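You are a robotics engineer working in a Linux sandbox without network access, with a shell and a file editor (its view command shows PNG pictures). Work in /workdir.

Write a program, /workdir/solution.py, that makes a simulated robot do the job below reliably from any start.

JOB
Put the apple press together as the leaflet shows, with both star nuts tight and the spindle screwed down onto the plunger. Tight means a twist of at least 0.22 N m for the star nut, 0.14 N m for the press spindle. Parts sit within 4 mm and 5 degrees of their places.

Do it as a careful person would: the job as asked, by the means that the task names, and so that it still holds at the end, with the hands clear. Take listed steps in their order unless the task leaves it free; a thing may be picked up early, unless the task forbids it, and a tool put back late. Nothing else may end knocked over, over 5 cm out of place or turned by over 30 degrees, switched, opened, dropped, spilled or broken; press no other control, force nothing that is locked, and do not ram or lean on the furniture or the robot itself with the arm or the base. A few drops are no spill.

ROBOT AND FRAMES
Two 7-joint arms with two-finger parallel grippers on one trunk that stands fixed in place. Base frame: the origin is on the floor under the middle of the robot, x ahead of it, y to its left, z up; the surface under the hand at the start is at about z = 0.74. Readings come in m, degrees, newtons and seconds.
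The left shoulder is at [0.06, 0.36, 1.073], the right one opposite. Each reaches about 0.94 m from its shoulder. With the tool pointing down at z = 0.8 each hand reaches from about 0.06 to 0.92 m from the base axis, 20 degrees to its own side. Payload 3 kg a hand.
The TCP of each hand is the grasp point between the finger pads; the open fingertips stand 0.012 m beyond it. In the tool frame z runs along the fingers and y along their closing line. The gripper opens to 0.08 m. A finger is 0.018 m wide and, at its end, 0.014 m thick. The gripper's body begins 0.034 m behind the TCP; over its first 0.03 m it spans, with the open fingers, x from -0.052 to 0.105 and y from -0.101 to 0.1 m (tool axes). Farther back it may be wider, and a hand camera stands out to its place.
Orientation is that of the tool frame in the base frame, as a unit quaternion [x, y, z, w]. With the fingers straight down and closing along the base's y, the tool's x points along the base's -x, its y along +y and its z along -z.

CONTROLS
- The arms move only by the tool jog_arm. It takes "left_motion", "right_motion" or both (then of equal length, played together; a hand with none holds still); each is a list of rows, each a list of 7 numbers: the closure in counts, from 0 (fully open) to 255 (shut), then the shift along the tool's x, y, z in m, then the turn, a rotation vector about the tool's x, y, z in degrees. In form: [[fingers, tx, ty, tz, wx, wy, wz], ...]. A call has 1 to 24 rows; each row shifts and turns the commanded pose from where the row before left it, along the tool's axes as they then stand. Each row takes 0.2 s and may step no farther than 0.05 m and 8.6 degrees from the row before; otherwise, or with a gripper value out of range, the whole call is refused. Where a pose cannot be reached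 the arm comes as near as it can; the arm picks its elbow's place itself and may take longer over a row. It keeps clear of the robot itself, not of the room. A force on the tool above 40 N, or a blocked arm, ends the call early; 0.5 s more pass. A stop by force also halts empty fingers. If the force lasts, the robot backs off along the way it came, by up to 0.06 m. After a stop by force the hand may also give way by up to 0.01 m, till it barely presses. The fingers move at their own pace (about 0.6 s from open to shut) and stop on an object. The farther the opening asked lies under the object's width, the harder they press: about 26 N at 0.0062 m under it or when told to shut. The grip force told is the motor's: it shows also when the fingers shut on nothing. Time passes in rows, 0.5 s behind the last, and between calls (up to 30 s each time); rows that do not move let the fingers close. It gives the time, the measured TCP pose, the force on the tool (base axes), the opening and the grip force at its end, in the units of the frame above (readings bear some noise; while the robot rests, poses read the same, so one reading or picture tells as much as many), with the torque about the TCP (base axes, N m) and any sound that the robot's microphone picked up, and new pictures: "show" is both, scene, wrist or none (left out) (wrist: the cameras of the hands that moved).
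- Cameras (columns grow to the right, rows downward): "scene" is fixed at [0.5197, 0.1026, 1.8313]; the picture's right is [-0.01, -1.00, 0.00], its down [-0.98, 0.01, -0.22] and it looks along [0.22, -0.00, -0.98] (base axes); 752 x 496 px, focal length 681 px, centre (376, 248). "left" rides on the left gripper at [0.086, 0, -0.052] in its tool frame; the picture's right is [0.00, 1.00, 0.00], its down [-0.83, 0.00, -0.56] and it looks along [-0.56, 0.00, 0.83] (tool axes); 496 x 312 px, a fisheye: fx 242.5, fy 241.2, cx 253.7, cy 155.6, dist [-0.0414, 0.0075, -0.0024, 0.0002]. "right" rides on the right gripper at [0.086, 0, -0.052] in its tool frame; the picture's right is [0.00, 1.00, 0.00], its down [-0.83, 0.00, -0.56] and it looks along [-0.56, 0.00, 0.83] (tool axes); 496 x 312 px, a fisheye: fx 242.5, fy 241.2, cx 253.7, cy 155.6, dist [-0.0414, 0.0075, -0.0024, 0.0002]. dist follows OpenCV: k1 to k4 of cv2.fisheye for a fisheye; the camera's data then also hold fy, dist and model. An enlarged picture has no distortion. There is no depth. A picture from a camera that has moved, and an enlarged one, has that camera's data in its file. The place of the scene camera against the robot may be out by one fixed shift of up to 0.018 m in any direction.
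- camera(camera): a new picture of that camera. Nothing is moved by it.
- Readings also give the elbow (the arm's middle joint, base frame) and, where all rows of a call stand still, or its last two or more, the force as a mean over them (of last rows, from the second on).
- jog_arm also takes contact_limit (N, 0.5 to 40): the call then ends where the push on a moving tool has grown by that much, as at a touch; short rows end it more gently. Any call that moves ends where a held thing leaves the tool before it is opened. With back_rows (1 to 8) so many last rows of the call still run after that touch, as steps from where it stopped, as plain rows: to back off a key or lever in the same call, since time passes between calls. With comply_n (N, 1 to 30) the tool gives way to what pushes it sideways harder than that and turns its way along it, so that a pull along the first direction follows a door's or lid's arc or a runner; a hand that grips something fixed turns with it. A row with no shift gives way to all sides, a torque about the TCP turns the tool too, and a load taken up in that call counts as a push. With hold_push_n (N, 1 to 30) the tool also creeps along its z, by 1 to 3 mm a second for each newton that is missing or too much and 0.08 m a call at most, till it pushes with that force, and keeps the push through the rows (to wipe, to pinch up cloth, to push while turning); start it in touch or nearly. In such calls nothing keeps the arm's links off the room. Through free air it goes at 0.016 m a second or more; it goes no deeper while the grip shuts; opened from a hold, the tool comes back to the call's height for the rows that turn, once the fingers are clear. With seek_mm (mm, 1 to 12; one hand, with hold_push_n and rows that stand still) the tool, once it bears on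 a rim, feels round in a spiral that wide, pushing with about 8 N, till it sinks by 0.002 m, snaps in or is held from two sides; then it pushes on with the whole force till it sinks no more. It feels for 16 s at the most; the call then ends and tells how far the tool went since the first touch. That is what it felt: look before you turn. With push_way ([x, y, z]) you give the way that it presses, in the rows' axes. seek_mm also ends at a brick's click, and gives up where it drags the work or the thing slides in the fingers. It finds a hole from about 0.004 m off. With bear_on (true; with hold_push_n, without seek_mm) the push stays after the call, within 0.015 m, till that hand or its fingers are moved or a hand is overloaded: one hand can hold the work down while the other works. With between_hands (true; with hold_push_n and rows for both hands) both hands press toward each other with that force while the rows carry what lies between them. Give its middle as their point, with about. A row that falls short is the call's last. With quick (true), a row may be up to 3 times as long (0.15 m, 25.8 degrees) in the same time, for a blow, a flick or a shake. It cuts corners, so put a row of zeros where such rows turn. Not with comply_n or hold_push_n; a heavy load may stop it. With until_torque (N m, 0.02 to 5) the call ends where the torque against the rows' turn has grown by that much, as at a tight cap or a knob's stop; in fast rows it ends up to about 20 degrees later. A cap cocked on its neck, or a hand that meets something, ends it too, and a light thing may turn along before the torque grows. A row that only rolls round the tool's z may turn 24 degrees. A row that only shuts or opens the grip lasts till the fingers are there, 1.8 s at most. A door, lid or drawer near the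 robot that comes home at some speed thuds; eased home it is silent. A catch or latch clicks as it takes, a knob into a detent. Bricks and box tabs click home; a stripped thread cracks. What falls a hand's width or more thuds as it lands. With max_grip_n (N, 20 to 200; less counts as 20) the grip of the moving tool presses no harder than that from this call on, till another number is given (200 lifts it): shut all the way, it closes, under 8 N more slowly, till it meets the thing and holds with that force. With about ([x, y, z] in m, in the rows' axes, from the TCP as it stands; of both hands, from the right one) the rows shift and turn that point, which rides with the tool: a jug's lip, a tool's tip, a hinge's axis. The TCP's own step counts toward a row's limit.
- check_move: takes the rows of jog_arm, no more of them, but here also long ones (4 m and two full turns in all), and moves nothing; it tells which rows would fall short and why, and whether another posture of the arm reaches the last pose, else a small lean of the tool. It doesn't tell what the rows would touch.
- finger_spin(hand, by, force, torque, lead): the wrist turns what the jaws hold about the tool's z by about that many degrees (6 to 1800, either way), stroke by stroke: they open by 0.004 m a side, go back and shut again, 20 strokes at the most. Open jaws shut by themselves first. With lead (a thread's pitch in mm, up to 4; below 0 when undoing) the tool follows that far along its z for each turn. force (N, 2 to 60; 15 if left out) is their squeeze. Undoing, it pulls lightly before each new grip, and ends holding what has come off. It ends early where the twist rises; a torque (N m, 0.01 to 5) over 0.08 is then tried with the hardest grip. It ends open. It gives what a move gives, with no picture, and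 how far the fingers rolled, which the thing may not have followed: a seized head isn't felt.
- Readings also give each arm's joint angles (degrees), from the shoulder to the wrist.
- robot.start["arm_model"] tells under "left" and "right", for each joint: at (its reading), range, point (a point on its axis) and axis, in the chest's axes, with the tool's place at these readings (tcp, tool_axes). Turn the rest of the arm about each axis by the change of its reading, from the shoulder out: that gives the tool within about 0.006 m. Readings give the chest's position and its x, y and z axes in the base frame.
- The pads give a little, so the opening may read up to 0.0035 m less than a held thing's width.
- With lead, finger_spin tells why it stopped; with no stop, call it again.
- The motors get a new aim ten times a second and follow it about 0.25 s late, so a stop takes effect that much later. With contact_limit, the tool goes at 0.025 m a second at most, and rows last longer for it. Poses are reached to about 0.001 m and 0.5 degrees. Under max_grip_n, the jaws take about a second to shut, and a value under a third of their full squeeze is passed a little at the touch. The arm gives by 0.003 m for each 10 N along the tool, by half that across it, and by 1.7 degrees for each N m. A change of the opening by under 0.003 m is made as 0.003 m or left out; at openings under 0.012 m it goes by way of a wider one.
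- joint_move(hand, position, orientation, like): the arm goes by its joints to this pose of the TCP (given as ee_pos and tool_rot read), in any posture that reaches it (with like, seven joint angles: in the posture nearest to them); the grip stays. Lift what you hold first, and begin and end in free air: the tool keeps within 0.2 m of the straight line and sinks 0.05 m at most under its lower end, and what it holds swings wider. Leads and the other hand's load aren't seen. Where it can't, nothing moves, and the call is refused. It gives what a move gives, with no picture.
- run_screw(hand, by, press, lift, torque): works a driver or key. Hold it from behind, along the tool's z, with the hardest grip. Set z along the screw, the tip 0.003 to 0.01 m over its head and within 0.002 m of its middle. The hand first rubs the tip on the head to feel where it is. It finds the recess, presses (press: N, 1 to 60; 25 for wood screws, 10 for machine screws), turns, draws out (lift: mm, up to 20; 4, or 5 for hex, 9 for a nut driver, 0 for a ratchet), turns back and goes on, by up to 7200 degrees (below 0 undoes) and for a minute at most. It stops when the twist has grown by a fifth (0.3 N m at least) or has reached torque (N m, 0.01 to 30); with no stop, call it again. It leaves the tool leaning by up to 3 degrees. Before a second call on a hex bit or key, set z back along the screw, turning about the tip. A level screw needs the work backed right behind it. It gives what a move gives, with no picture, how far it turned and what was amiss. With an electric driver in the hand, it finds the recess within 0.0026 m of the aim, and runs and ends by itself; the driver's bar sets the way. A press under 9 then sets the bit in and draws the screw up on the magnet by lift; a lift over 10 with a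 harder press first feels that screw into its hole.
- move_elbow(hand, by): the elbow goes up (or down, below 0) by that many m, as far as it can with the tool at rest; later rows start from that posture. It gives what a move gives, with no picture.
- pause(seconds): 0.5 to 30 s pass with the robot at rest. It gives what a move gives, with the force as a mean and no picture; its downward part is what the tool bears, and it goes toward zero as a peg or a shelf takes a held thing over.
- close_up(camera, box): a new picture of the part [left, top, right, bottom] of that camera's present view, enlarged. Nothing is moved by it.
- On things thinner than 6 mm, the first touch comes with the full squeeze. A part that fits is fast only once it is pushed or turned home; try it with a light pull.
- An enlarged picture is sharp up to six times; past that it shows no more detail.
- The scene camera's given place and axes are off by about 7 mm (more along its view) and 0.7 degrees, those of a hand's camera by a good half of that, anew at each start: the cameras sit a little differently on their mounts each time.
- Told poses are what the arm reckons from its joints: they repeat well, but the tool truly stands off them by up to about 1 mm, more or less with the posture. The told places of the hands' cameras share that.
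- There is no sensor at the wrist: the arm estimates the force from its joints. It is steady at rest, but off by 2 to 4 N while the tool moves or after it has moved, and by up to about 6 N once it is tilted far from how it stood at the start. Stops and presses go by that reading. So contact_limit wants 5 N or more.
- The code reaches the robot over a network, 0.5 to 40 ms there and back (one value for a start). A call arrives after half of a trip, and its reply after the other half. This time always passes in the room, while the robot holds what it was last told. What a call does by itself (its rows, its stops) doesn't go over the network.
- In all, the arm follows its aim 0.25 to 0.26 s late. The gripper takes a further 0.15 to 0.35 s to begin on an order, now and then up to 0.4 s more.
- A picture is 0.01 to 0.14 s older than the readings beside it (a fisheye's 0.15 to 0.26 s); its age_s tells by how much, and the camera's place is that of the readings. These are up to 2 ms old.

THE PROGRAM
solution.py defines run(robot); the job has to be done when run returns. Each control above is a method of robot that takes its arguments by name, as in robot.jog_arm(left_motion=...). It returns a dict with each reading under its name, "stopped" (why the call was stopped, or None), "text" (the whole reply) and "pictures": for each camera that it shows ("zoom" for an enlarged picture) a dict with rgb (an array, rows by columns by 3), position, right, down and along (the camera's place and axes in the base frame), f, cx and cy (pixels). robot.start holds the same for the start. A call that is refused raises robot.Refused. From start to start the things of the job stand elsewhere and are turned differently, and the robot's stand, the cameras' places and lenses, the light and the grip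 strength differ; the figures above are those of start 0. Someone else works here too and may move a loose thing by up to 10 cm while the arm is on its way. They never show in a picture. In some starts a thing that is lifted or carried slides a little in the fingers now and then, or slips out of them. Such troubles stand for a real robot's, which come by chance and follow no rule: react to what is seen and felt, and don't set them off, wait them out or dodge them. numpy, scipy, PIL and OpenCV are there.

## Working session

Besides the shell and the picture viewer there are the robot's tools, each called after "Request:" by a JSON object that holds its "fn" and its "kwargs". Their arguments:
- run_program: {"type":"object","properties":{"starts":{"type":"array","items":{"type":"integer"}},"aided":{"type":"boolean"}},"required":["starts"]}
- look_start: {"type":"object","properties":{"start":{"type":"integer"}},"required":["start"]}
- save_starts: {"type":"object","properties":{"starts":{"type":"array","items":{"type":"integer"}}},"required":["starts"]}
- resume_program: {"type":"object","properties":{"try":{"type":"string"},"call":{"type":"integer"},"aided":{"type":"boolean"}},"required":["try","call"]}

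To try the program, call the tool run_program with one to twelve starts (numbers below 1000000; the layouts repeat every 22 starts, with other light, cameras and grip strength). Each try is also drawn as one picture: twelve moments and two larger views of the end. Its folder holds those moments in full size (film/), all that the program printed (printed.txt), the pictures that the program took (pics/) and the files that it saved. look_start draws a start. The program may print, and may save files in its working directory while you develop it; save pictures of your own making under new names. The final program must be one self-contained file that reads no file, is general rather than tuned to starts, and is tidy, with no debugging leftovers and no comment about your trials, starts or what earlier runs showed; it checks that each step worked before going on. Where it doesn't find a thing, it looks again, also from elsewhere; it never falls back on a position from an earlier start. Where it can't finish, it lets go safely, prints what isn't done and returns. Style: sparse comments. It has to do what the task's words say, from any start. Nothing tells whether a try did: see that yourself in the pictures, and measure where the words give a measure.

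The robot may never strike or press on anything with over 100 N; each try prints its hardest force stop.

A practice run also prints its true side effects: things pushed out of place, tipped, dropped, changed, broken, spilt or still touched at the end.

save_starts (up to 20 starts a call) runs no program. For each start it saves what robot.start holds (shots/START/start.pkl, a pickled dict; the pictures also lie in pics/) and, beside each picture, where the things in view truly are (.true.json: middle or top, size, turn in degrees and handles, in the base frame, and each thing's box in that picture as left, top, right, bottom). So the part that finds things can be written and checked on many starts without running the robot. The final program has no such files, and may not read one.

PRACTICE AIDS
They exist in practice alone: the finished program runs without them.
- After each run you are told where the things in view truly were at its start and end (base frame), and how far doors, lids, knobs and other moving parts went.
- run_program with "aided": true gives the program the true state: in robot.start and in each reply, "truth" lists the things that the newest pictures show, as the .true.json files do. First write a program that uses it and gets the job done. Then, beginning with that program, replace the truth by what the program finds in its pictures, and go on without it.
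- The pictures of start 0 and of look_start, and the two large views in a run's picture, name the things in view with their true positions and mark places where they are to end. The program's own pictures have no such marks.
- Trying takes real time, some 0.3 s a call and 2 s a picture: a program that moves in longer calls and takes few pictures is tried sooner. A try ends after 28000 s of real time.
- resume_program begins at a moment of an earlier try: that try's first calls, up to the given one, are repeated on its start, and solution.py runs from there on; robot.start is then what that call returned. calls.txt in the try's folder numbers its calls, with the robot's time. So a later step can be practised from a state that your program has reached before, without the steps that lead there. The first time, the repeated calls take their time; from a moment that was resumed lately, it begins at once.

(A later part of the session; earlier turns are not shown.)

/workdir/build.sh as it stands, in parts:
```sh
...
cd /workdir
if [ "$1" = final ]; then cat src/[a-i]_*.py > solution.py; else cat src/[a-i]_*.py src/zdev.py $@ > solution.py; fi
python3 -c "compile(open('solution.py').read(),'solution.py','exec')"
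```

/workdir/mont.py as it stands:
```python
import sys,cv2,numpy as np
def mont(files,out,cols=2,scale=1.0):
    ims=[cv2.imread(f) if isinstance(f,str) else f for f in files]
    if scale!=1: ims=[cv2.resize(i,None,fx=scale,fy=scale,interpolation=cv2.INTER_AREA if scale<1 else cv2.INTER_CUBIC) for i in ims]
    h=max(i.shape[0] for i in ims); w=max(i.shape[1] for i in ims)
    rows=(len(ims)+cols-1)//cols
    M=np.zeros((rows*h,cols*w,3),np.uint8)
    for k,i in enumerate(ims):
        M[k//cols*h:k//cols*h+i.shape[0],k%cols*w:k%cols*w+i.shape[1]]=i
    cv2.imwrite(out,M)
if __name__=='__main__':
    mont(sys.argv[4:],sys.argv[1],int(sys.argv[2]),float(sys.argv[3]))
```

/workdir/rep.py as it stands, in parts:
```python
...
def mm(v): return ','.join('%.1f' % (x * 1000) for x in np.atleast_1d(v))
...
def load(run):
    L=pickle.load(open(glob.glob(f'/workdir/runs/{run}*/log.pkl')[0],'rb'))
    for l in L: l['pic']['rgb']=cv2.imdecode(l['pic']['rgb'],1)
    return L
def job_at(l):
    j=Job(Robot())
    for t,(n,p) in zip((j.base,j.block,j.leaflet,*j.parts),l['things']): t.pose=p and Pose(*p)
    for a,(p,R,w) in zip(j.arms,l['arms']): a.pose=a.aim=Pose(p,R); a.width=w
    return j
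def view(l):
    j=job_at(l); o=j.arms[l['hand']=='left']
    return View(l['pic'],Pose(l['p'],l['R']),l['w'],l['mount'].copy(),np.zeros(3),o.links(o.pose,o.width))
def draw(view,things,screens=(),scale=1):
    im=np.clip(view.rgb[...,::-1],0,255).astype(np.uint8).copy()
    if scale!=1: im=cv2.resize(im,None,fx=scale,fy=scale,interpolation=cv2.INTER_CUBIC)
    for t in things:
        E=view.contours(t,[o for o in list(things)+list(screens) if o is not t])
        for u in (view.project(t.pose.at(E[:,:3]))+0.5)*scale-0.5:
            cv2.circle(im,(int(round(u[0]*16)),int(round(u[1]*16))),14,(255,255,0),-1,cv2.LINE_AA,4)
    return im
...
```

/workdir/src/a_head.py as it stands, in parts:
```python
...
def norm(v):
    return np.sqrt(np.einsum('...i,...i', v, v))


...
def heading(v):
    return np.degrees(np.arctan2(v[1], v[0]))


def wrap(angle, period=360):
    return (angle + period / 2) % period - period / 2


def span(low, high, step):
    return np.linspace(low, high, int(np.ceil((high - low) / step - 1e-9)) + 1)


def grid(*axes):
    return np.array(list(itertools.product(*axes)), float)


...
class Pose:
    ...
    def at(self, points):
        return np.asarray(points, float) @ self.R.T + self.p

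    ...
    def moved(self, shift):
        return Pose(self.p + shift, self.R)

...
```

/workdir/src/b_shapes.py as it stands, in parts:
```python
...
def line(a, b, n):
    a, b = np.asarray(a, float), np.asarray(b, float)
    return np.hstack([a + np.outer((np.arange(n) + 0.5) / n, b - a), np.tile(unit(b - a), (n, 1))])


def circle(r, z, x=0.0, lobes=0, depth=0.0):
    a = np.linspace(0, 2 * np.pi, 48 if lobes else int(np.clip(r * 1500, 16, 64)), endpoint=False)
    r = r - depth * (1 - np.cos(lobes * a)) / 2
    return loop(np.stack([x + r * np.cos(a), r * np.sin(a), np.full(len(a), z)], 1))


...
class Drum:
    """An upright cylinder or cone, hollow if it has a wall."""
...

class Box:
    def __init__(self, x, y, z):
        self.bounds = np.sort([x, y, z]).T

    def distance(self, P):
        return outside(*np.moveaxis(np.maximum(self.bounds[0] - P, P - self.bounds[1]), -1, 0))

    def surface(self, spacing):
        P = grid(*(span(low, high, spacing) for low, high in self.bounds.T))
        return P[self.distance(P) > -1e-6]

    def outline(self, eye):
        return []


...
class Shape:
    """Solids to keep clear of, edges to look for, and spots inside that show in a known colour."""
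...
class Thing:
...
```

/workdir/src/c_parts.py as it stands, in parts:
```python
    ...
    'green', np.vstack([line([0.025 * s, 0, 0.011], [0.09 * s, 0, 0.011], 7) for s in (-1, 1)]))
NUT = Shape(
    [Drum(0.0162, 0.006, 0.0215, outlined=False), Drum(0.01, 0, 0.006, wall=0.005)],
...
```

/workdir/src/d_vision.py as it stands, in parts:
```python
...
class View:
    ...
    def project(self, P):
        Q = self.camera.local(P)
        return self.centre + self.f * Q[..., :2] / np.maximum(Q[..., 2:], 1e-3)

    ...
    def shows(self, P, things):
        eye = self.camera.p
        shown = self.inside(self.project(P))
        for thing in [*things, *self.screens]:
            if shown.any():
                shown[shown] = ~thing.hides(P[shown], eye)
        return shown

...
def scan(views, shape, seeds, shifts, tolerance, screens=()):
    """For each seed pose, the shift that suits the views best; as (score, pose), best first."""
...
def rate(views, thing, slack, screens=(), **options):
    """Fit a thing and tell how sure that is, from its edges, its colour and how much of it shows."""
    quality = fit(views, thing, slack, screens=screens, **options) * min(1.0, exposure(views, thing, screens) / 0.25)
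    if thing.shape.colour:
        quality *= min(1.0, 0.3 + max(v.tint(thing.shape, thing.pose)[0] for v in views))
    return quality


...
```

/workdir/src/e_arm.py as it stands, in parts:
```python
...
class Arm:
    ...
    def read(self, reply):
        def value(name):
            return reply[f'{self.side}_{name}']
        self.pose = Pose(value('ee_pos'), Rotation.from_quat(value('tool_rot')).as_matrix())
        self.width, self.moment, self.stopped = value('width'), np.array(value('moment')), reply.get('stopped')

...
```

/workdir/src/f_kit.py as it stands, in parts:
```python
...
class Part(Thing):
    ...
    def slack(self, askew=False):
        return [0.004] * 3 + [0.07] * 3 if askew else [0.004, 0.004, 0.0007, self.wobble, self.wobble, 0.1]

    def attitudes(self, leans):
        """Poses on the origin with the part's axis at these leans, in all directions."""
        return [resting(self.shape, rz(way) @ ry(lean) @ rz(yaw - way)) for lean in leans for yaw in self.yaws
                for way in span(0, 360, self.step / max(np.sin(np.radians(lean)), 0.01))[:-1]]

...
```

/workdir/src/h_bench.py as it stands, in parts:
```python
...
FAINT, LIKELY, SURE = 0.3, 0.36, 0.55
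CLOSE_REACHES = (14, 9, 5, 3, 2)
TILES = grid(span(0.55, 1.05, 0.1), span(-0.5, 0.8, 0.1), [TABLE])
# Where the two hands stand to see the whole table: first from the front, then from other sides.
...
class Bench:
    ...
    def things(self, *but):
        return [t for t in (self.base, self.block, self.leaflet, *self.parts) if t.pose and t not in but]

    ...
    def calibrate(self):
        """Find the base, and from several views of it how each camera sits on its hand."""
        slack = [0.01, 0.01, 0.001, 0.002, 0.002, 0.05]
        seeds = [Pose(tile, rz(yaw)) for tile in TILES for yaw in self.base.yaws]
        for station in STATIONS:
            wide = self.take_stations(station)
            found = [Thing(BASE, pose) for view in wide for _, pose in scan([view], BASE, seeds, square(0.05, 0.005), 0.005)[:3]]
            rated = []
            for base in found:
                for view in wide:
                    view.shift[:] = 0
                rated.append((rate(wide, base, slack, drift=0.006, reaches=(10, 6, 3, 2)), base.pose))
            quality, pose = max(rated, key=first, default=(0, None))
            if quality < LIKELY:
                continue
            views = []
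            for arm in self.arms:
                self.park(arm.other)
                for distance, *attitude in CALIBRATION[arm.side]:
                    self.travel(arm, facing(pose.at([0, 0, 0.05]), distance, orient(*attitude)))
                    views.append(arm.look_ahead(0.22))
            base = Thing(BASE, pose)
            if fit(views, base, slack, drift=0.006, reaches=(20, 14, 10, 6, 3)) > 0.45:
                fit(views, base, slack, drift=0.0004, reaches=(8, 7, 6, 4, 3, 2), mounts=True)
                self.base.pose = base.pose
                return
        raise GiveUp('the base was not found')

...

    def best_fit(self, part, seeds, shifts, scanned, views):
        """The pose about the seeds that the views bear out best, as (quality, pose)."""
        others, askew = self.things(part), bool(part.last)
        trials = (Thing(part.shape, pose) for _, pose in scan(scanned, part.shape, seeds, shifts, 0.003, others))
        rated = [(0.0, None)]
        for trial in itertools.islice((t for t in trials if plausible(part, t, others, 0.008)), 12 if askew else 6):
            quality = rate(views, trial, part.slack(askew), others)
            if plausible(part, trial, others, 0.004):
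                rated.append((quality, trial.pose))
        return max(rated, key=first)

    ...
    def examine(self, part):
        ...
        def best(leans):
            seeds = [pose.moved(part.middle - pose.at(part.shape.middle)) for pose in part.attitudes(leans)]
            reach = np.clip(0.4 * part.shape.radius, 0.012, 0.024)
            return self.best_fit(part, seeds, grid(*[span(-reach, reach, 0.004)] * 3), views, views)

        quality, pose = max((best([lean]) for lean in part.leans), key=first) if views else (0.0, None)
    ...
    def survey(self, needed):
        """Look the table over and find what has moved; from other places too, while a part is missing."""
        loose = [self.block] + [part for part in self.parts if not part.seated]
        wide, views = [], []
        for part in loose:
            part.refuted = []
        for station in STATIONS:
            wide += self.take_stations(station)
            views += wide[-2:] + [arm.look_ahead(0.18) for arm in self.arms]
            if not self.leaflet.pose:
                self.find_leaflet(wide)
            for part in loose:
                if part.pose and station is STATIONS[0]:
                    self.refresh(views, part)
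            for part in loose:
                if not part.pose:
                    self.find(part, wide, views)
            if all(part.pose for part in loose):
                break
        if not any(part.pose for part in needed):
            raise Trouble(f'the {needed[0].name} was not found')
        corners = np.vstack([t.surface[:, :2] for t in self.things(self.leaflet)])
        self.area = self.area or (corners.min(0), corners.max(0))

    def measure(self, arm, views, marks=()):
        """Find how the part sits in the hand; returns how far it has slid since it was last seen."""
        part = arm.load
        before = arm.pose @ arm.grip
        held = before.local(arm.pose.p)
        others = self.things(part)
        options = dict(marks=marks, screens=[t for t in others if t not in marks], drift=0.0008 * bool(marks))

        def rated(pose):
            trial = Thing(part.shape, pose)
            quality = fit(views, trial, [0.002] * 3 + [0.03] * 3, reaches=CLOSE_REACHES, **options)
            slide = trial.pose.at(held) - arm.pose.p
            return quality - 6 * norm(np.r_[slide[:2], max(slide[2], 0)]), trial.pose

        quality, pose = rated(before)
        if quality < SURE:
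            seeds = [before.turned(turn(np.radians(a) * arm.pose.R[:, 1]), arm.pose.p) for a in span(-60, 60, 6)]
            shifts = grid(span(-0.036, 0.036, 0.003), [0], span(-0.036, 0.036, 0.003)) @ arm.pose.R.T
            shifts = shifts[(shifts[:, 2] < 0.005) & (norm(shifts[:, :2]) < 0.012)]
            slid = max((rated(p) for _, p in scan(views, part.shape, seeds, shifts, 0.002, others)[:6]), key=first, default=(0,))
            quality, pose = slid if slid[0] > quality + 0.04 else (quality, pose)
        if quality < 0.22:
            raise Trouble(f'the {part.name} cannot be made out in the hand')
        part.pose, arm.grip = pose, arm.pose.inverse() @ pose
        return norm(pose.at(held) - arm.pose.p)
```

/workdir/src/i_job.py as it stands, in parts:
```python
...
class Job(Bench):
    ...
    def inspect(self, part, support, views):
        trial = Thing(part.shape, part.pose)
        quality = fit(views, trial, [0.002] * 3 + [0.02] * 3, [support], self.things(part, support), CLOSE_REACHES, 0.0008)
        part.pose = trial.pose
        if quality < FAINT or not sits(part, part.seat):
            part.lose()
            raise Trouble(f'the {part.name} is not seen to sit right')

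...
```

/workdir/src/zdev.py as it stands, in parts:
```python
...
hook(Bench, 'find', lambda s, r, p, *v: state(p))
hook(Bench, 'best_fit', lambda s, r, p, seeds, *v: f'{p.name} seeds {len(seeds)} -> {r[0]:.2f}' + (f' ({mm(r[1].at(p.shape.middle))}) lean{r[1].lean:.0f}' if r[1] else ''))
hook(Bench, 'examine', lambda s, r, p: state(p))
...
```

```bash
cd /workdir && grep -n -E "examine|best_fit star|find star" runs/026_start1*/dev.txt | cut -c1-200 | tail -60; OMP_NUM_THREADS=1 python3 rep.py 026_start1 98 99 133 134 159 160
```

```text
130: 407 best_fit star nut seeds 252 -> 0.20 (772.5,789.4,748.4) lean1  [2s c468 v115]
131: 438 best_fit star nut seeds 5292 -> 0.18 (984.5,337.0,757.5) lean89  [31s c468 v115]
132: 438 find star nut None  [46s c468 v115]
155: 599 best_fit star nut seeds 2 -> 0.00  [0s c556 v132]
156: 600 best_fit star nut seeds 594 -> 0.56 (667.1,-48.8,749.9) lean2  [1s c556 v132]
159: 607 best_fit star nut seeds 3 -> 0.26 (667.7,-48.7,750.2) lean4  [1s c566 v134]
160: 607 best_fit star nut seeds 60 -> 0.00  [0s c566 v134]
161: 607 best_fit star nut seeds 3 -> 0.22 (668.1,-48.4,753.5) lean177  [0s c566 v134]
162: 609 best_fit star nut seeds 396 -> 0.23 (674.3,-48.9,749.8) lean14  [2s c566 v134]
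163: 609 examine star nut None  [8s c566 v134]
164: 610 best_fit star nut seeds 726 -> 0.00  [1s c566 v134]
165: 611 best_fit star nut seeds 252 -> 0.28 (1086.8,106.2,757.4) lean2  [1s c566 v134]
166: 617 best_fit star nut seeds 5292 -> 0.57 (1096.5,-504.1,752.4) lean179  [6s c566 v134]
169: 623 best_fit star nut seeds 3 -> 0.00  [0s c577 v136]
170: 623 best_fit star nut seeds 60 -> 0.00  [0s c577 v136]
171: 623 best_fit star nut seeds 3 -> 0.00  [0s c577 v136]
172: 623 best_fit star nut seeds 396 -> 0.00  [0s c577 v136]
173: 623 examine star nut None  [6s c577 v136]
174: 623 find star nut None  [24s c577 v136]
175: 628 best_fit star nut seeds 2 -> 0.13 (755.5,206.2,935.5) lean1  [0s c587 v140]
176: 631 best_fit star nut seeds 594 -> 0.26 (583.8,-176.7,754.1) lean94  [3s c587 v140]
177: 635 best_fit star nut seeds 726 -> 0.00  [4s c587 v140]
178: 637 best_fit star nut seeds 252 -> 0.59 (966.2,354.0,747.6) lean2  [1s c587 v140]
181: 642 best_fit star nut seeds 3 -> 0.00  [0s c597 v142]
182: 644 best_fit star nut seeds 60 -> 0.07 (966.1,365.6,756.2) lean89  [1s c597 v142]
183: 644 best_fit star nut seeds 3 -> 0.09 (960.6,361.4,760.1) lean172  [0s c597 v142]
184: 645 best_fit star nut seeds 396 -> 0.17 (977.9,367.2,761.0) lean53  [1s c597 v142]
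185: 645 examine star nut None  [8s c597 v142]
186: 666 best_fit star nut seeds 5292 -> 0.00  [21s c597 v142]
187: 666 find star nut None  [38s c597 v142]
188: 675 best_fit star nut seeds 2 -> 0.21 (780.5,203.0,936.7) lean7  [0s c607 v146]
189: 679 best_fit star nut seeds 594 -> 0.20 (583.3,-180.9,753.9) lean94  [4s c607 v146]
190: 685 best_fit star nut seeds 726 -> 0.22 (764.5,-18.4,925.7) lean95  [7s c607 v146]
191: 688 best_fit star nut seeds 252 -> 0.26 (1097.8,-552.2,752.3) lean3  [2s c607 v146]
192: 719 best_fit star nut seeds 5292 -> 0.60 (1101.0,749.9,757.0) lean88  [32s c607 v146]
195: 728 best_fit star nut seeds 3 -> 0.00  [0s c615 v148]
196: 728 best_fit star nut seeds 60 -> 0.00  [0s c615 v148]
197: 728 best_fit star nut seeds 3 -> 0.00  [0s c615 v148]
198: 729 best_fit star nut seeds 396 -> 0.00  [0s c615 v148]
199: 729 examine star nut None  [9s c615 v148]
200: 729 find star nut None  [54s c615 v148]
201: 734 best_fit star nut seeds 2 -> 0.16 (781.3,204.0,936.9) lean2  [0s c625 v152]
202: 740 best_fit star nut seeds 594 -> 0.00  [6s c625 v152]
203: 748 best_fit star nut seeds 726 -> 0.00  [8s c625 v152]
204: 751 best_fit star nut seeds 252 -> 0.21 (1084.1,-543.7,756.7) lean2  [3s c625 v152]
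205: 792 best_fit star nut seeds 5292 -> 0.47 (983.9,294.1,755.1) lean97  [41s c625 v152]
208: 802 best_fit star nut seeds 3 -> 0.00  [0s c635 v154]
209: 804 best_fit star nut seeds 60 -> 0.00  [1s c635 v154]
210: 804 best_fit star nut seeds 3 -> 0.00  [0s c635 v154]
211: 804 best_fit star nut seeds 396 -> 0.00  [1s c635 v154]
212: 804 examine star nut None  [12s c635 v154]
213: 804 find star nut None  [71s c635 v154]
215: 810 best_fit star nut seeds 2 -> 0.00  [0s c646 v158]
216: 811 best_fit star nut seeds 594 -> 0.56 (667.2,-48.5,749.2) lean1  [1s c646 v158]
219: 818 best_fit star nut seeds 3 -> 0.37 (666.5,-49.3,750.2) lean0  [1s c657 v160]
220: 818 best_fit star nut seeds 60 -> 0.15 (664.0,-47.4,752.5) lean91  [0s c657 v160]
221: 818 best_fit star nut seeds 3 -> 0.25 (667.5,-46.7,753.5) lean177  [0s c657 v160]
222: 820 best_fit star nut seeds 396 -> 0.29 (666.6,-47.6,749.8) lean14  [2s c657 v160]
223: 820 examine star nut (666.5,-49.3,740.1) lean0.3 | true-est -0.5,2.3,0.2 tilt 0  [9s c657 v160]
224: 820 find star nut (666.5,-49.3,740.1) lean0.3 | true-est -0.5,2.3,0.2 tilt 0  [11s c657 v160]
```

View /workdir/v/a.png

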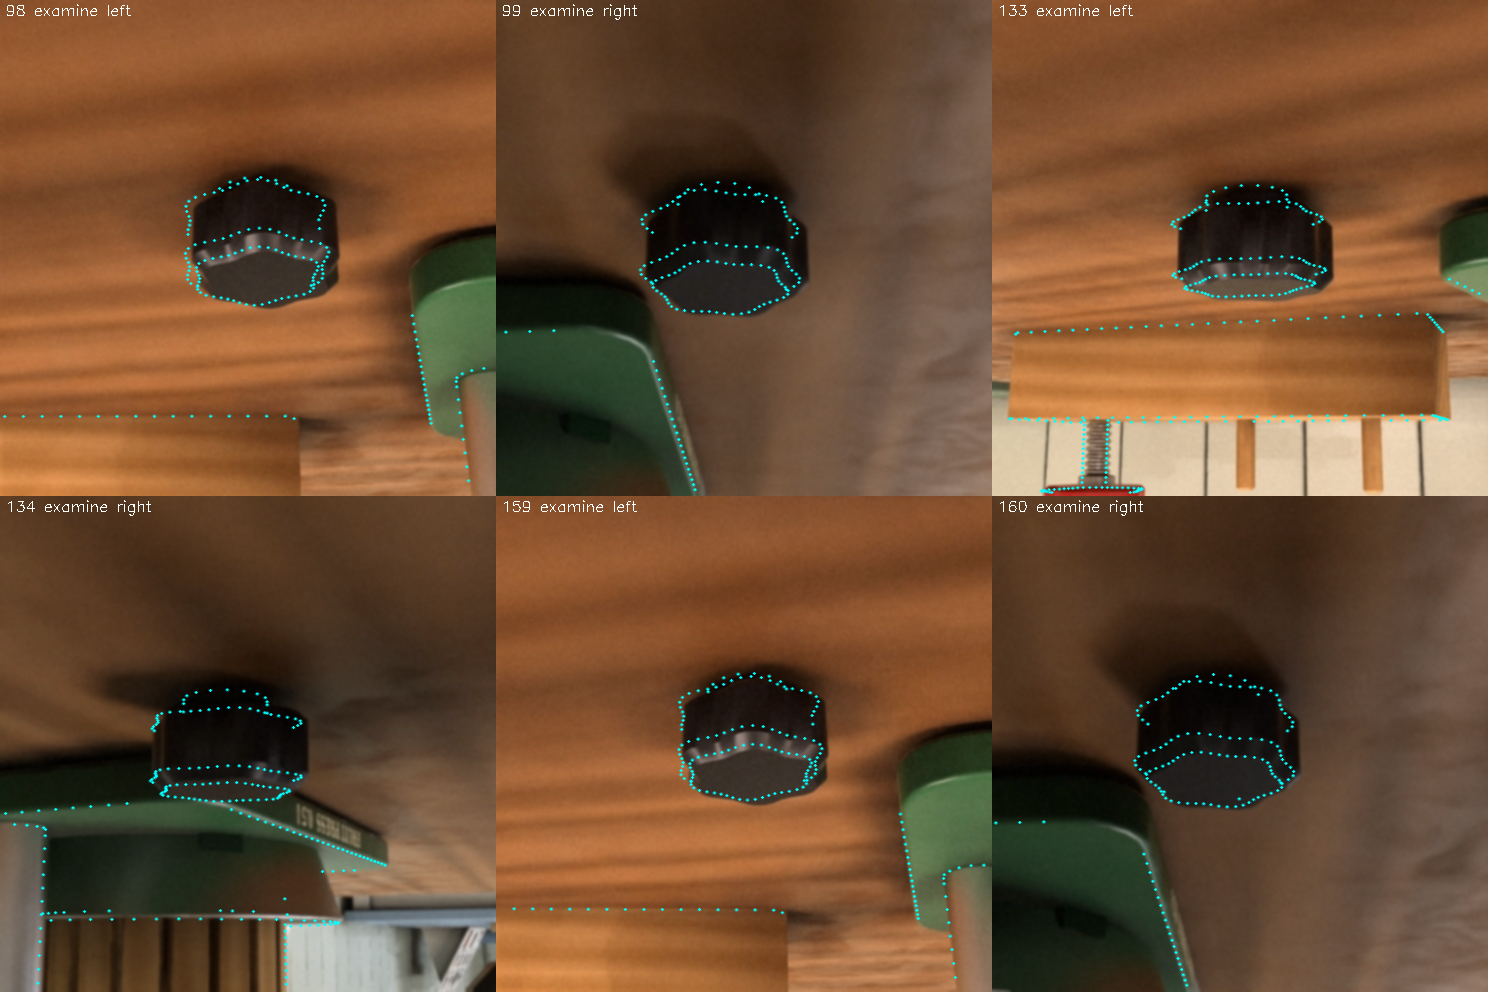

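```bash
cd /workdir && python3 - <<'E'
import re
p='src/b_shapes.py'; s=open(p).read()
s=s.replace('''class Box:
''','''class Star(Drum):
    """A lobed knob with a bevelled top; for clearance it counts as its core."""

    def __init__(self, r, lobes, depth, z0, z1, top):
        super().__init__(r - 0.9 * depth, z0, top - 0.0006)
        self.rims = [circle(r, z, 0, lobes, depth) for z in (z0, z1)]
        self.edges = self.rims + [circle(r - 0.0028, top, 0, lobes, 0.88 * depth)]

    def outline(self, eye):
        rays = self.rims[0][:, :3] - eye
        bearing = wrap(heading(rays.T) - heading(-eye))
        if np.ptp(bearing) > 90:
            return []
        return [line(self.rims[0][i, :3], self.rims[1][i, :3], 9) for i in (bearing.argmin(), bearing.argmax())]


class Box:
''')
open(p,'w').write(s)
p='src/c_parts.py'; s=open(p).read()
a=s.index('NUT = Shape('); b=s.index('PALM =')
s=s[:a]+'''NUT_KNOB, SPINDLE_KNOB = Star(0.0185, 6, 0.0025, 0.0061, 0.019, 0.0222), Star(0.0277, 5, 0.0037, 0.0779, 0.0928, 0.096)
NUT = Shape(
    [NUT_KNOB, Drum(0.01, 0, 0.006, wall=0.005)],
    NUT_KNOB.edges + [circle(0.01, 0), circle(0.005, 0)],
    'black', circle(0.009, 0.014))
SPINDLE = Shape(
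    [SPINDLE_KNOB, Drum(0.0063, 0.012, 0.075), Drum(0.005, 0, 0.012)],
    SPINDLE_KNOB.edges + [circle(0.005, 0)],
    'red', circle(0.015, 0.087))

'''+s[b:]
open(p,'w').write(s)
E
cat > t12.py <<'E'
from rep import *
L=load('026_start1')
ims=[]
for pair in ((98,99),(133,134),(159,160),(141,142),(135,136)):
  for drift in (0,0.0008):
    j=job_at(L[pair[0]]); vs=[view(L[i]) for i in pair]
    part=[n for n in j.nuts if n.pose and n.pose.p[2]<0.8][-1]; part.last=part.pose
    part=min([n for n in j.nuts if n.pose],key=lambda n:abs(norm(vs[0].project(n.middle)-vs[0].size/2))); part.last=part.pose
    out=[]
    for lean in part.leans:
        seeds = [pose.moved(part.middle - pose.at(part.shape.middle)) for pose in part.attitudes([lean])]
        others=j.things(part); rated=[(0,None)]
        for _,pose in scan(vs,part.shape,seeds,grid(*[span(-.012,.012,.004)]*3),0.003,others)[:12]:
            for v in vs: v.shift[:]=0
            t=Thing(part.shape,pose); rated.append((rate(vs,t,part.slack(True),others,drift=drift,reaches=CLOSE_REACHES),t.pose))
        q,p=max(rated,key=first); out.append('%.2f'%q+(f' ({mm(p.p)}) l{p.lean:.0f}' if p else ''))
        if lean==0 and drift and p:
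            for v in vs: v.shift[:]=0
            t=Thing(part.shape,p); rate(vs,t,part.slack(True),others,drift=drift)
            ims+=[draw(v,[t],others)[120:380,120:380] for v in vs]
    print(pair,drift,out)
mont([cv2.resize(i,None,fx=2,fy=2) for i in ims],'v/a.png',3,1)
E
OMP_NUM_THREADS=1 python3 t12.py
```

```text
(98, 99) 0 ['0.35 (666.0,-46.3,738.3) l7', '0.26 (685.2,-50.7,748.5) l89', '0.30 (668.4,-46.9,764.0) l176']
(98, 99) 0.0008 ['0.63 (666.6,-47.5,739.8) l0', '0.28 (678.4,-53.0,750.9) l96', '0.37 (667.4,-47.4,764.5) l178']
(133, 134) 0 ['0.34 (668.2,-45.9,739.6) l4', '0.23 (662.7,-34.9,752.0) l89', '0.31 (667.4,-47.5,764.5) l176']
(133, 134) 0.0008 ['0.55 (666.3,-46.5,739.6) l0', '0.26 (680.3,-53.8,752.7) l90', '0.37 (666.6,-46.3,764.4) l176']
(159, 160) 0 ['0.37 (666.1,-46.3,738.4) l5', '0.24 (654.0,-56.6,751.0) l95', '0.32 (667.5,-46.7,764.4) l177']
(159, 160) 0.0008 ['0.62 (666.4,-47.2,739.7) l0', '0.25 (661.7,-36.9,749.3) l96', '0.37 (667.1,-47.2,764.2) l178']
(141, 142) 0 ['0.09 (972.2,365.7,745.5) l0', '0.14 (973.9,355.6,761.8) l90', '0.08 (963.1,358.7,767.8) l175']
(141, 142) 0.0008 ['0.01 (974.0,366.0,744.4) l0', '0.14 (973.9,355.8,761.8) l90', '0.09 (962.7,358.8,768.2) l175']
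(135, 136) 0 ['0.00', '0.00', '0.00']
(135, 136) 0.0008 ['0.00', '0.00', '0.00']
```

View /workdir/v/a.png

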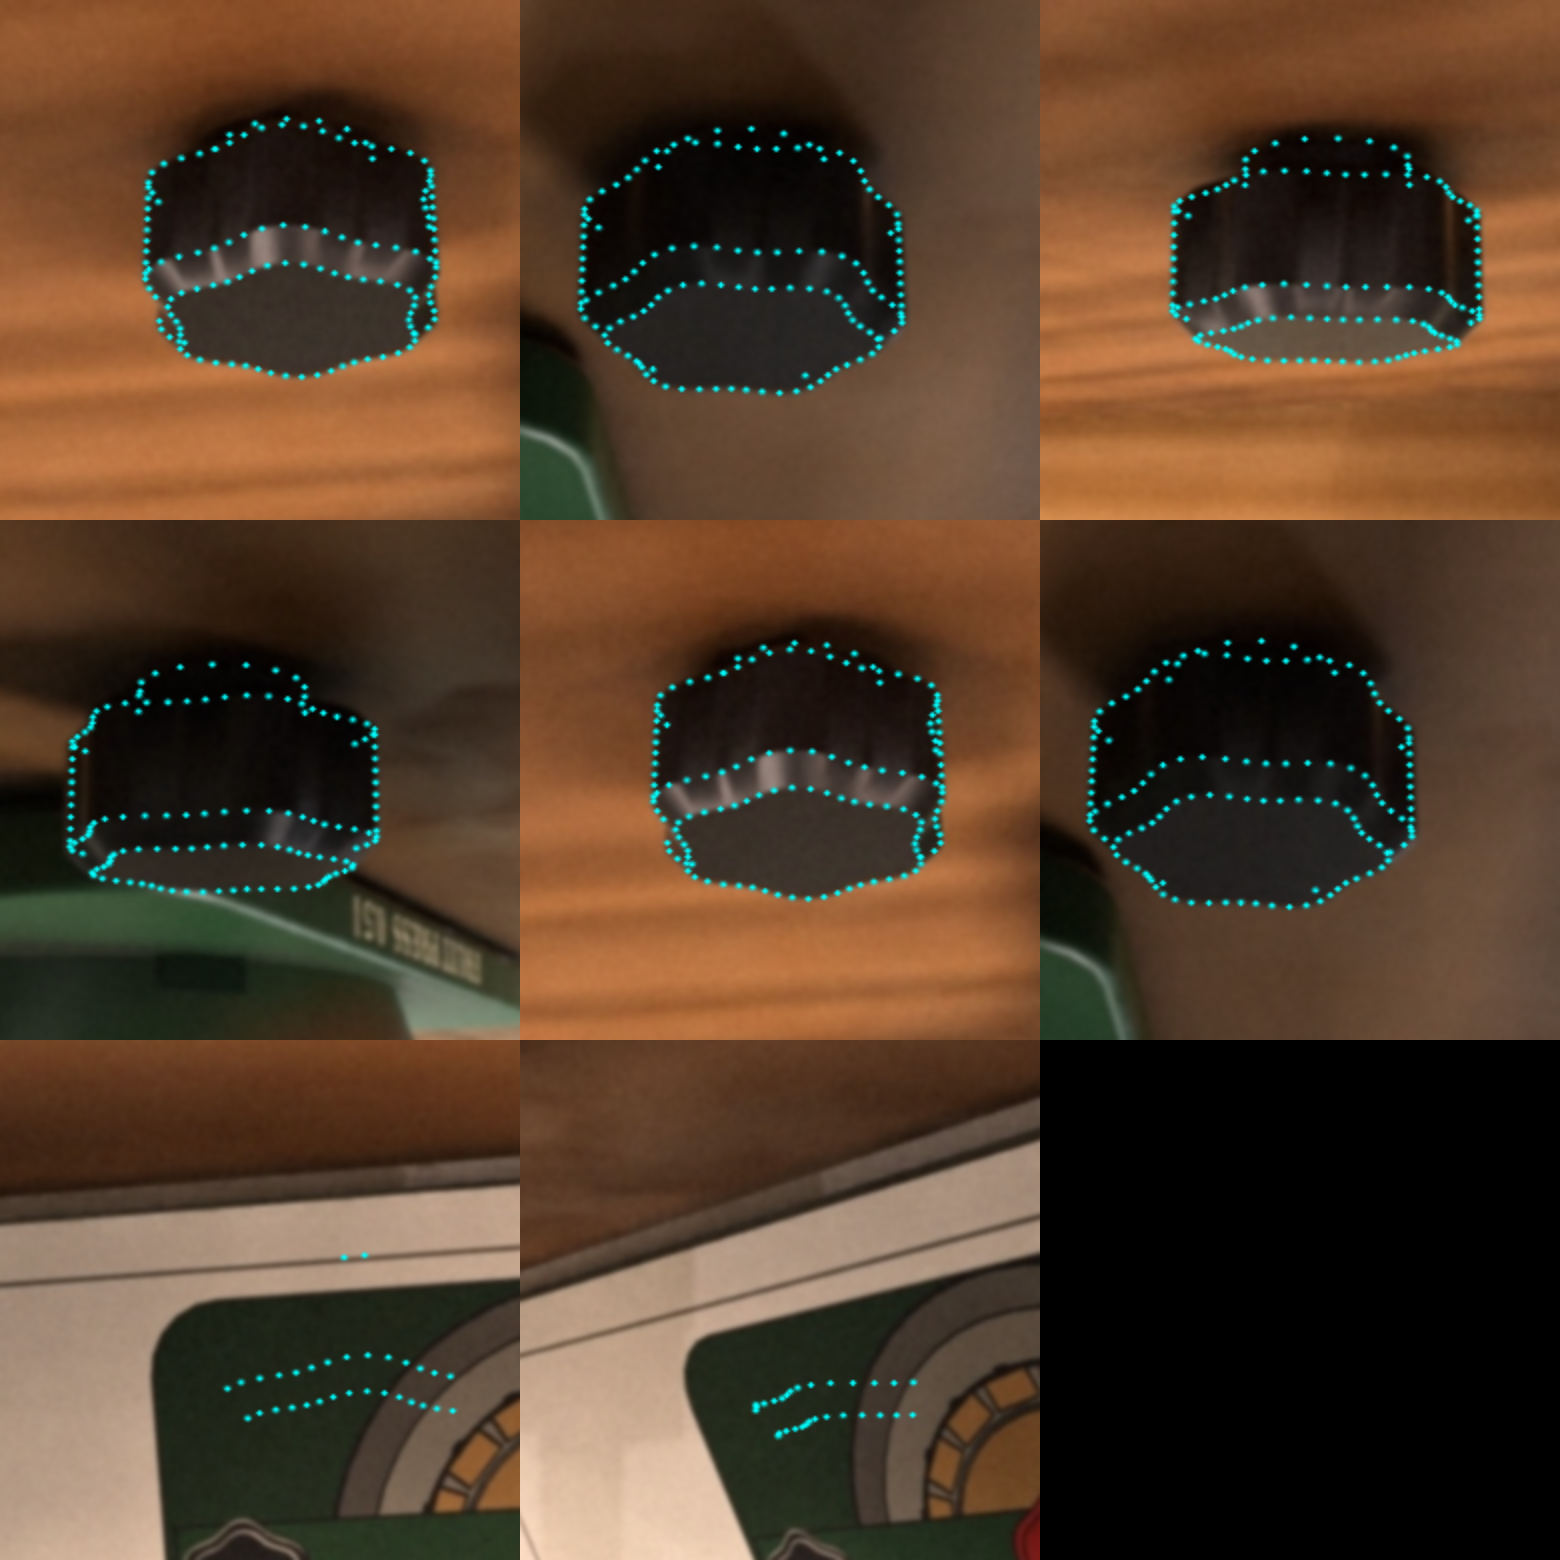

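```bash
cd /workdir && python3 - <<'E'
p='src/d_vision.py'; s=open(p).read()
s=s.replace('''    """Fit a thing and tell how sure that is, from its edges, its colour and how much of it shows."""
''','''    """Fit a thing and tell how sure that is, from its edges, its colour and how much of it shows."""
    for view in views:
        view.shift[:] = 0
''')
open(p,'w').write(s)
p='src/h_bench.py'; s=open(p).read()
s=s.replace('''            rated = []
            for base in found:
                for view in wide:
                    view.shift[:] = 0
                rated.append((rate(wide, base, slack, drift=0.006, reaches=(10, 6, 3, 2)), base.pose))
''','''            rated = [(rate(wide, base, slack, drift=0.006, reaches=(10, 6, 3, 2)), base.pose) for base in found]
''')
s=s.replace("def best_fit(self, part, seeds, shifts, scanned, views):","def best_fit(self, part, seeds, shifts, scanned, views, **options):")
s=s.replace("quality = rate(views, trial, part.slack(askew), others)","quality = rate(views, trial, part.slack(askew), others, **options)")
s=s.replace("""            return self.best_fit(part, seeds, grid(*[span(-reach, reach, 0.004)] * 3), views, views)
""","""            shifts = grid(*[span(-reach, reach, 0.004)] * 3)
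            return self.best_fit(part, seeds, shifts, views, views, reaches=CLOSE_REACHES, drift=DRIFT)
""")
s=s.replace("CLOSE_REACHES = (14, 9, 5, 3, 2)\n","CLOSE_REACHES, DRIFT = (14, 9, 5, 3, 2), 0.0008\n").replace("drift=0.0008 * bool","drift=DRIFT * bool")
s=s.replace('''        wide, views = [], []
        for part in loose:
''','''        sought = [part for part in loose if part.pose or not part.last or part in needed]
        wide, views = [], []
        for part in loose:
''').replace("if all(part.pose for part in loose):","if all(part.pose for part in sought):")
open(p,'w').write(s)
p='src/i_job.py'; s=open(p).read()
s=s.replace("CLOSE_REACHES, 0.0008)","CLOSE_REACHES, DRIFT)")
open(p,'w').write(s)
p='src/zdev.py'; s=open(p).read()
s=s.replace("lambda s, r, p, seeds, *v: f'{p.name} seeds","lambda s, r, p, seeds, *v, **k: f'{p.name} seeds")
open(p,'w').write(s)
E
grep -n -B4 -A3 "fell short" runs/026_start3*/dev.txt | cut -c1-260
```

```text
60- 167 measure spacer tube (769.9,6.7,951.6) lean0.3 | true-est 0.3,-0.6,0.9 tilt 0 slid 0.6 shifts 0.1,0.2,0.1 -0.7,0.7,-1.0 q0.61 [0s c239 v54]
61- 177 lower at 0.2,-0.5,0.0 stopped False F [0.5, 3.7, -2.7]  [8s c248 v54]
62- 180 inspect spacer tube (769.5,6.6,758.3) lean0.1 | true-est 0.4,-0.6,-1.8 tilt 0 off -0.3,-0.6,1.2 q0.53 [0s c254 v57]
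63- 180 install spacer tube  [40s c254 v57]
64: 183 !! travel: the right hand fell short of its goal q [] call 259 view 57
65- 189 choose spacer tube left grasp6 cost 0.96 pick(811.5,-124.7,898.0) lean55@-48 camdir131 place(770.1,212.4,869.6) lean55@-15 camdir165  [3s c269 v61]
66- 192 spot_check spacer tube (813.9,-122.9,784.9) lean0.1 | true-est -0.8,0.1,-0.4 tilt 0 off 2.6 q0.68 [1s c275 v62]
67- 194 spot_check spacer tube (815.2,-124.0,785.0) lean0.3 | true-est -2.3,0.7,-0.5 tilt 0 off 1.7 q0.73 [1s c279 v63]
--
75- 221 measure spacer tube (770.0,211.3,951.4) lean0.3 | true-est -0.8,-0.5,1.1 tilt 0 slid 0.1 shifts -0.3,0.1,0.1 0.3,-0.5,-1.0 q0.68 [0s c319 v73]
76- 233 lower at -0.1,0.1,-0.6 stopped True F [-3.5, 2.8, 1.3]  [10s c330 v73]
77- 236 inspect spacer tube (770.5,211.6,755.9) lean0.2 | true-est -0.3,0.5,0.6 tilt 0 off 0.4,-0.6,-0.7 q0.57 [0s c336 v76]
78- 236 install spacer tube  [53s c336 v76]
79: 239 !! travel: the left hand fell short of its goal q [] call 341 view 76
80- 242 choose cross beam left grasp0 cost 0.17 pick(627.3,-104.3,754.0) lean0@-59 camdir89 place(770.0,110.0,904.3) lean0@-93 camdir90  [0s c351 v80]
81- 246 spot_check cross beam (627.4,-103.1,739.6) lean0.1 | true-est -0.4,0.1,0.6 tilt 0 off 1.2 q0.91 [1s c359 v81]
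82- 248 spot_check cross beam (627.5,-103.1,739.1) lean0.1 | true-est -0.5,0.0,1.0 tilt 0 off 0.4 q0.85 [1s c363 v82]
```

```bash
cd /workdir && ls runs/026_start3*/; sed -n '252,262p;334,343p' runs/026_start3*/calls.txt | cut -c1-420; grep -n "watch" runs/026_start3*/dev.txt | sed -n 4,6p | cut -c1-200
```

```text
calls.txt
dev.txt
film
film.png
log.pkl
pics
printed.txt
solution.py
252 344.0 s close_up
253 344.0 s close_up
254 344.0 s close_up
255 344.2 s check_move
256 347.9 s jog_arm
257 347.9 s check_move
258 352.3 s jog_arm
259 353.4 s pause
260 353.4 s check_move
261 354.5 s jog_arm
262 355.6 s pause
334 442.2 s close_up
335 442.2 s close_up
336 442.3 s close_up
337 442.4 s check_move
338 447.3 s jog_arm
339 447.4 s check_move
340 450.9 s jog_arm
341 452.0 s pause
342 452.1 s check_move
343 453.2 s jog_arm
59: 164 watch left(732.6,91.1,1165.7) lean12@-66 camdir114  [3s c234 v51]
70: 204 watch right(740.3,61.3,1098.0) lean42@79 camdir-101  [3s c289 v64]
85: 259 watch right(584.3,-12.4,1063.4) lean42@33 camdir-147  [4s c372 v83]
```

```bash
cd /workdir && grep -h -E "wrench|finger_spin|follow_thread" runs/026_start*/dev.txt | cut -c1-300; cat runs/026_start3*/printed.txt | tail -30
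```

```text
 510    call 519 finger_spin ['fingers rolled: 720.0']
 511 follow_thread star nut (770.0,7.4,917.8) lean0.0 | true-est 0.0,-0.4,0.4 tilt 0 tool 769.0,9.1,931.3 shift -0.4,0.2,-0.2 q0.63,0.62,0.63 [1s c521 v125]
 540    call 523 finger_spin ['fingers rolled: 720.0']
 541 follow_thread star nut (770.0,7.4,914.9) lean0.0 | true-est 0.0,-0.4,0.3 tilt 0 tool 770.3,7.9,929.3 shift -0.3,0.2,-0.1 q0.64,0.64,0.63 [1s c525 v126]
 573    call 527 finger_spin ['fingers rolled: 720.0']
 574 follow_thread star nut (770.0,7.4,912.0) lean0.0 | true-est -1.0,-0.4,0.3 tilt 0 tool 769.2,6.5,925.9 shift 0.3,0.3,-0.2 q0.63,0.63,0.63 [1s c529 v127]
 582    call 531 finger_spin ['fingers rolled: 11.0', 'stopped: the twist at the wrist rose to the torque asked for']
 583 follow_thread star nut (770.0,7.4,911.8) lean0.0 | true-est -1.0,-0.4,0.4 tilt 0 tool 769.2,7.0,926.8 shift 0.3,0.3,-0.1 q0.60,0.59,0.61 [1s c533 v128]
 595 wrench True Mz -0.01 -0.02@78.4 -0.07@78.1 0.06@78.0 0.31@77.7 0.26@77.1 0.25@76.6 0.20@76.1 0.24@75.5 0.19@75.3 0.48@74.9 0.03@74.0  [11s c545 v128]
 879    call 710 finger_spin ['fingers rolled: 720.0']
 880 follow_thread star nut (769.9,212.4,917.3) lean0.0 | true-est 0.1,0.6,1.0 tilt 0 tool 769.9,213.5,931.4 shift -0.1,-0.0,-0.3 q0.49,0.49,0.49 [1s c712 v170]
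 907    call 714 finger_spin ['fingers rolled: 720.0']
 909 follow_thread star nut (769.9,212.4,914.4) lean0.0 | true-est 0.1,0.6,0.8 tilt 0 tool 770.1,212.9,928.8 shift -0.0,0.1,-0.3 q0.52,0.52,0.52 [1s c716 v171]
 939    call 718 finger_spin ['fingers rolled: 720.0']
 941 follow_thread star nut (769.9,212.4,911.3) lean0.0 | true-est 0.1,0.6,1.0 tilt 0 tool 769.7,213.5,926.2 shift -0.2,0.1,-0.4 q0.51,0.53,0.52 [1s c720 v172]
 951    call 722 finger_spin ['fingers rolled: 31.0', 'stopped: the twist at the wrist rose to the torque asked for']
 952 follow_thread star nut (769.9,212.4,911.5) lean0.0 | true-est 0.1,0.6,0.7 tilt 0 tool 770.2,212.9,926.1 shift 0.2,-0.2,-0.3 q0.58,0.56,0.59 [1s c724 v173]
 959 wrench True Mz 0.07 0.10@129.2 0.17@128.8 0.38@128.5 -0.10@128.0 0.49@127.5 -0.01@126.9  [7s c731 v173]
1018    call 795 finger_spin ['fingers rolled: 720.0']
1020 follow_thread spindle (769.9,109.1,889.0) lean0.0 | true-est -1.9,-0.1,0.2 tilt 0 tool 768.6,109.5,976.2 shift 0.2,0.3,-0.1 q0.65,0.66,0.65 [1s c797 v187]
1044    call 799 finger_spin ['fingers rolled: 720.0']
1045 follow_thread spindle (769.9,109.1,885.1) lean0.0 | true-est -1.9,-0.1,1.1 tilt 0 tool 768.8,109.5,972.0 shift 0.3,0.5,0.0 q0.68,0.68,0.68 [1s c801 v188]
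1075    call 803 finger_spin ['fingers rolled: 701.0', 'stopped: the twist at the wrist rose to the torque asked for']
1077 follow_thread spindle (769.9,109.1,881.6) lean0.0 | true-est -1.9,-0.1,0.7 tilt 0 tool 768.5,109.2,968.0 shift 0.1,0.4,0.0 q0.69,0.69,0.68 [1s c805 v189]
1083 wrench True Mz 0.11 0.11@121.1 0.32@120.9 0.30@120.4 0.29@119.8 0.38@119.3 0.65@119.3 -0.05@118.4  [6s c813 v189]
 341    call 451 finger_spin ['fingers rolled: 720.0']
 342 follow_thread star nut (769.9,7.5,917.3) lean0.0 | true-est -0.9,-0.5,0.9 tilt 0 tool 769.4,6.8,932.9 shift 0.1,0.2,0.0 q0.57,0.57,0.56 [1s c453 v105]
 371    call 455 finger_spin ['fingers rolled: 720.0']
 372 follow_thread star nut (769.9,7.5,914.4) lean0.0 | true-est -0.9,-0.5,0.8 tilt 0 tool 768.3,7.7,930.1 shift 0.5,0.3,-0.1 q0.54,0.54,0.55 [1s c457 v106]
 405    call 459 finger_spin ['fingers rolled: 720.0']
 406 follow_thread star nut (769.9,7.5,911.4) lean0.0 | true-est -0.9,-0.5,0.9 tilt 0 tool 769.1,6.6,926.1 shift 0.4,0.3,-0.1 q0.54,0.54,0.54 [1s c461 v107]
 414    call 463 finger_spin ['fingers rolled: 11.0', 'stopped: the twist at the wrist rose to the torque asked for']
 415 follow_thread star nut (769.9,7.5,911.3) lean0.0 | true-est -0.9,-0.5,1.0 tilt 0 tool 769.3,8.0,925.7 shift 0.3,0.3,-0.1 q0.66,0.65,0.65 [1s c465 v108]
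 434 wrench True Mz 0.05 -0.06@81.2 0.10@81.2 0.34@81.0 0.16@80.3 0.31@80.2 0.18@79.6 0.17@79.1 0.16@78.6 0.13@78.1 0.21@77.7 0.22@77.2 0.21@76.8 0.34@76.4 0.27@75.9 0.36@75.5 0.35@75.0 0.49@74.5 -0.12@73.5  [18s c484 v108]
 510    call 547 finger_spin ['fingers rolled: 720.0']
 511 follow_thread star nut (770.1,212.5,917.0) lean0.0 | true-est -1.1,0.5,1.3 tilt 0 tool 769.8,212.1,932.3 shift 0.3,-0.1,-0.2 q0.50,0.49,0.49 [1s c549 v122]
 542    call 551 finger_spin ['fingers rolled: 720.0']
 543 follow_thread star nut (770.1,212.5,913.9) lean0.0 | true-est -1.1,0.5,1.4 tilt 0 tool 769.5,212.6,928.4 shift 0.4,-0.1,-0.2 q0.46,0.48,0.47 [1s c553 v123]
 576    call 555 finger_spin ['fingers rolled: 720.0']
 577 follow_thread star nut (770.1,212.5,911.1) lean0.0 | true-est -1.1,0.5,1.1 tilt 0 tool 769.4,212.7,925.6 shift 0.4,-0.3,-0.3 q0.55,0.51,0.55 [1s c557 v124]
 585    call 559 finger_spin ['fingers rolled: 11.0', 'stopped: the twist at the wrist rose to the torque asked for']
 586 follow_thread star nut (770.1,212.5,911.2) lean0.0 | true-est -1.1,0.5,1.0 tilt 0 tool 769.6,212.9,925.5 shift 0.6,-0.0,-0.1 q0.47,0.48,0.46 [1s c561 v125]
 593 wrench True Mz -0.11 -0.10@81.4 -0.15@81.4 0.17@81.0 0.22@80.7 0.27@80.2 0.06@80.2  [6s c568 v125]
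 649    call 629 finger_spin ['fingers rolled: 720.0']
 651 follow_thread spindle (769.3,109.6,888.8) lean0.0 | true-est -1.3,-0.6,0.5 tilt 0 tool 767.9,108.3,976.7 shift 0.8,0.3,0.3 q0.56,0.56,0.55 [2s c631 v139]
 677    call 633 finger_spin ['fingers rolled: 720.0']
 678 follow_thread spindle (769.3,109.6,885.1) lean0.0 | true-est -1.3,-0.6,1.1 tilt 0 tool 767.9,108.3,972.2 shift 0.9,0.4,0.4 q0.64,0.63,0.62 [1s c635 v140]
 703    call 637 finger_spin ['fingers rolled: 700.0', 'stopped: the twist at the wrist rose to the torque asked for']
 704 follow_thread spindle (769.3,109.6,881.5) lean0.0 | true-est -1.3,-0.6,0.7 tilt 0 tool 767.9,108.5,969.3 shift 0.8,0.5,0.5 q0.59,0.59,0.60 [1s c639 v141]
 712 wrench True Mz 0.17 0.15@119.2 0.34@119.0 0.41@118.5 0.41@118.5 0.39@117.9 0.37@117.3 0.42@116.7 0.42@116.1 0.48@115.7 0.09@115.2  [7s c650 v141]
trouble: the right hand fell short of its goal
trouble: the left hand fell short of its goal
```

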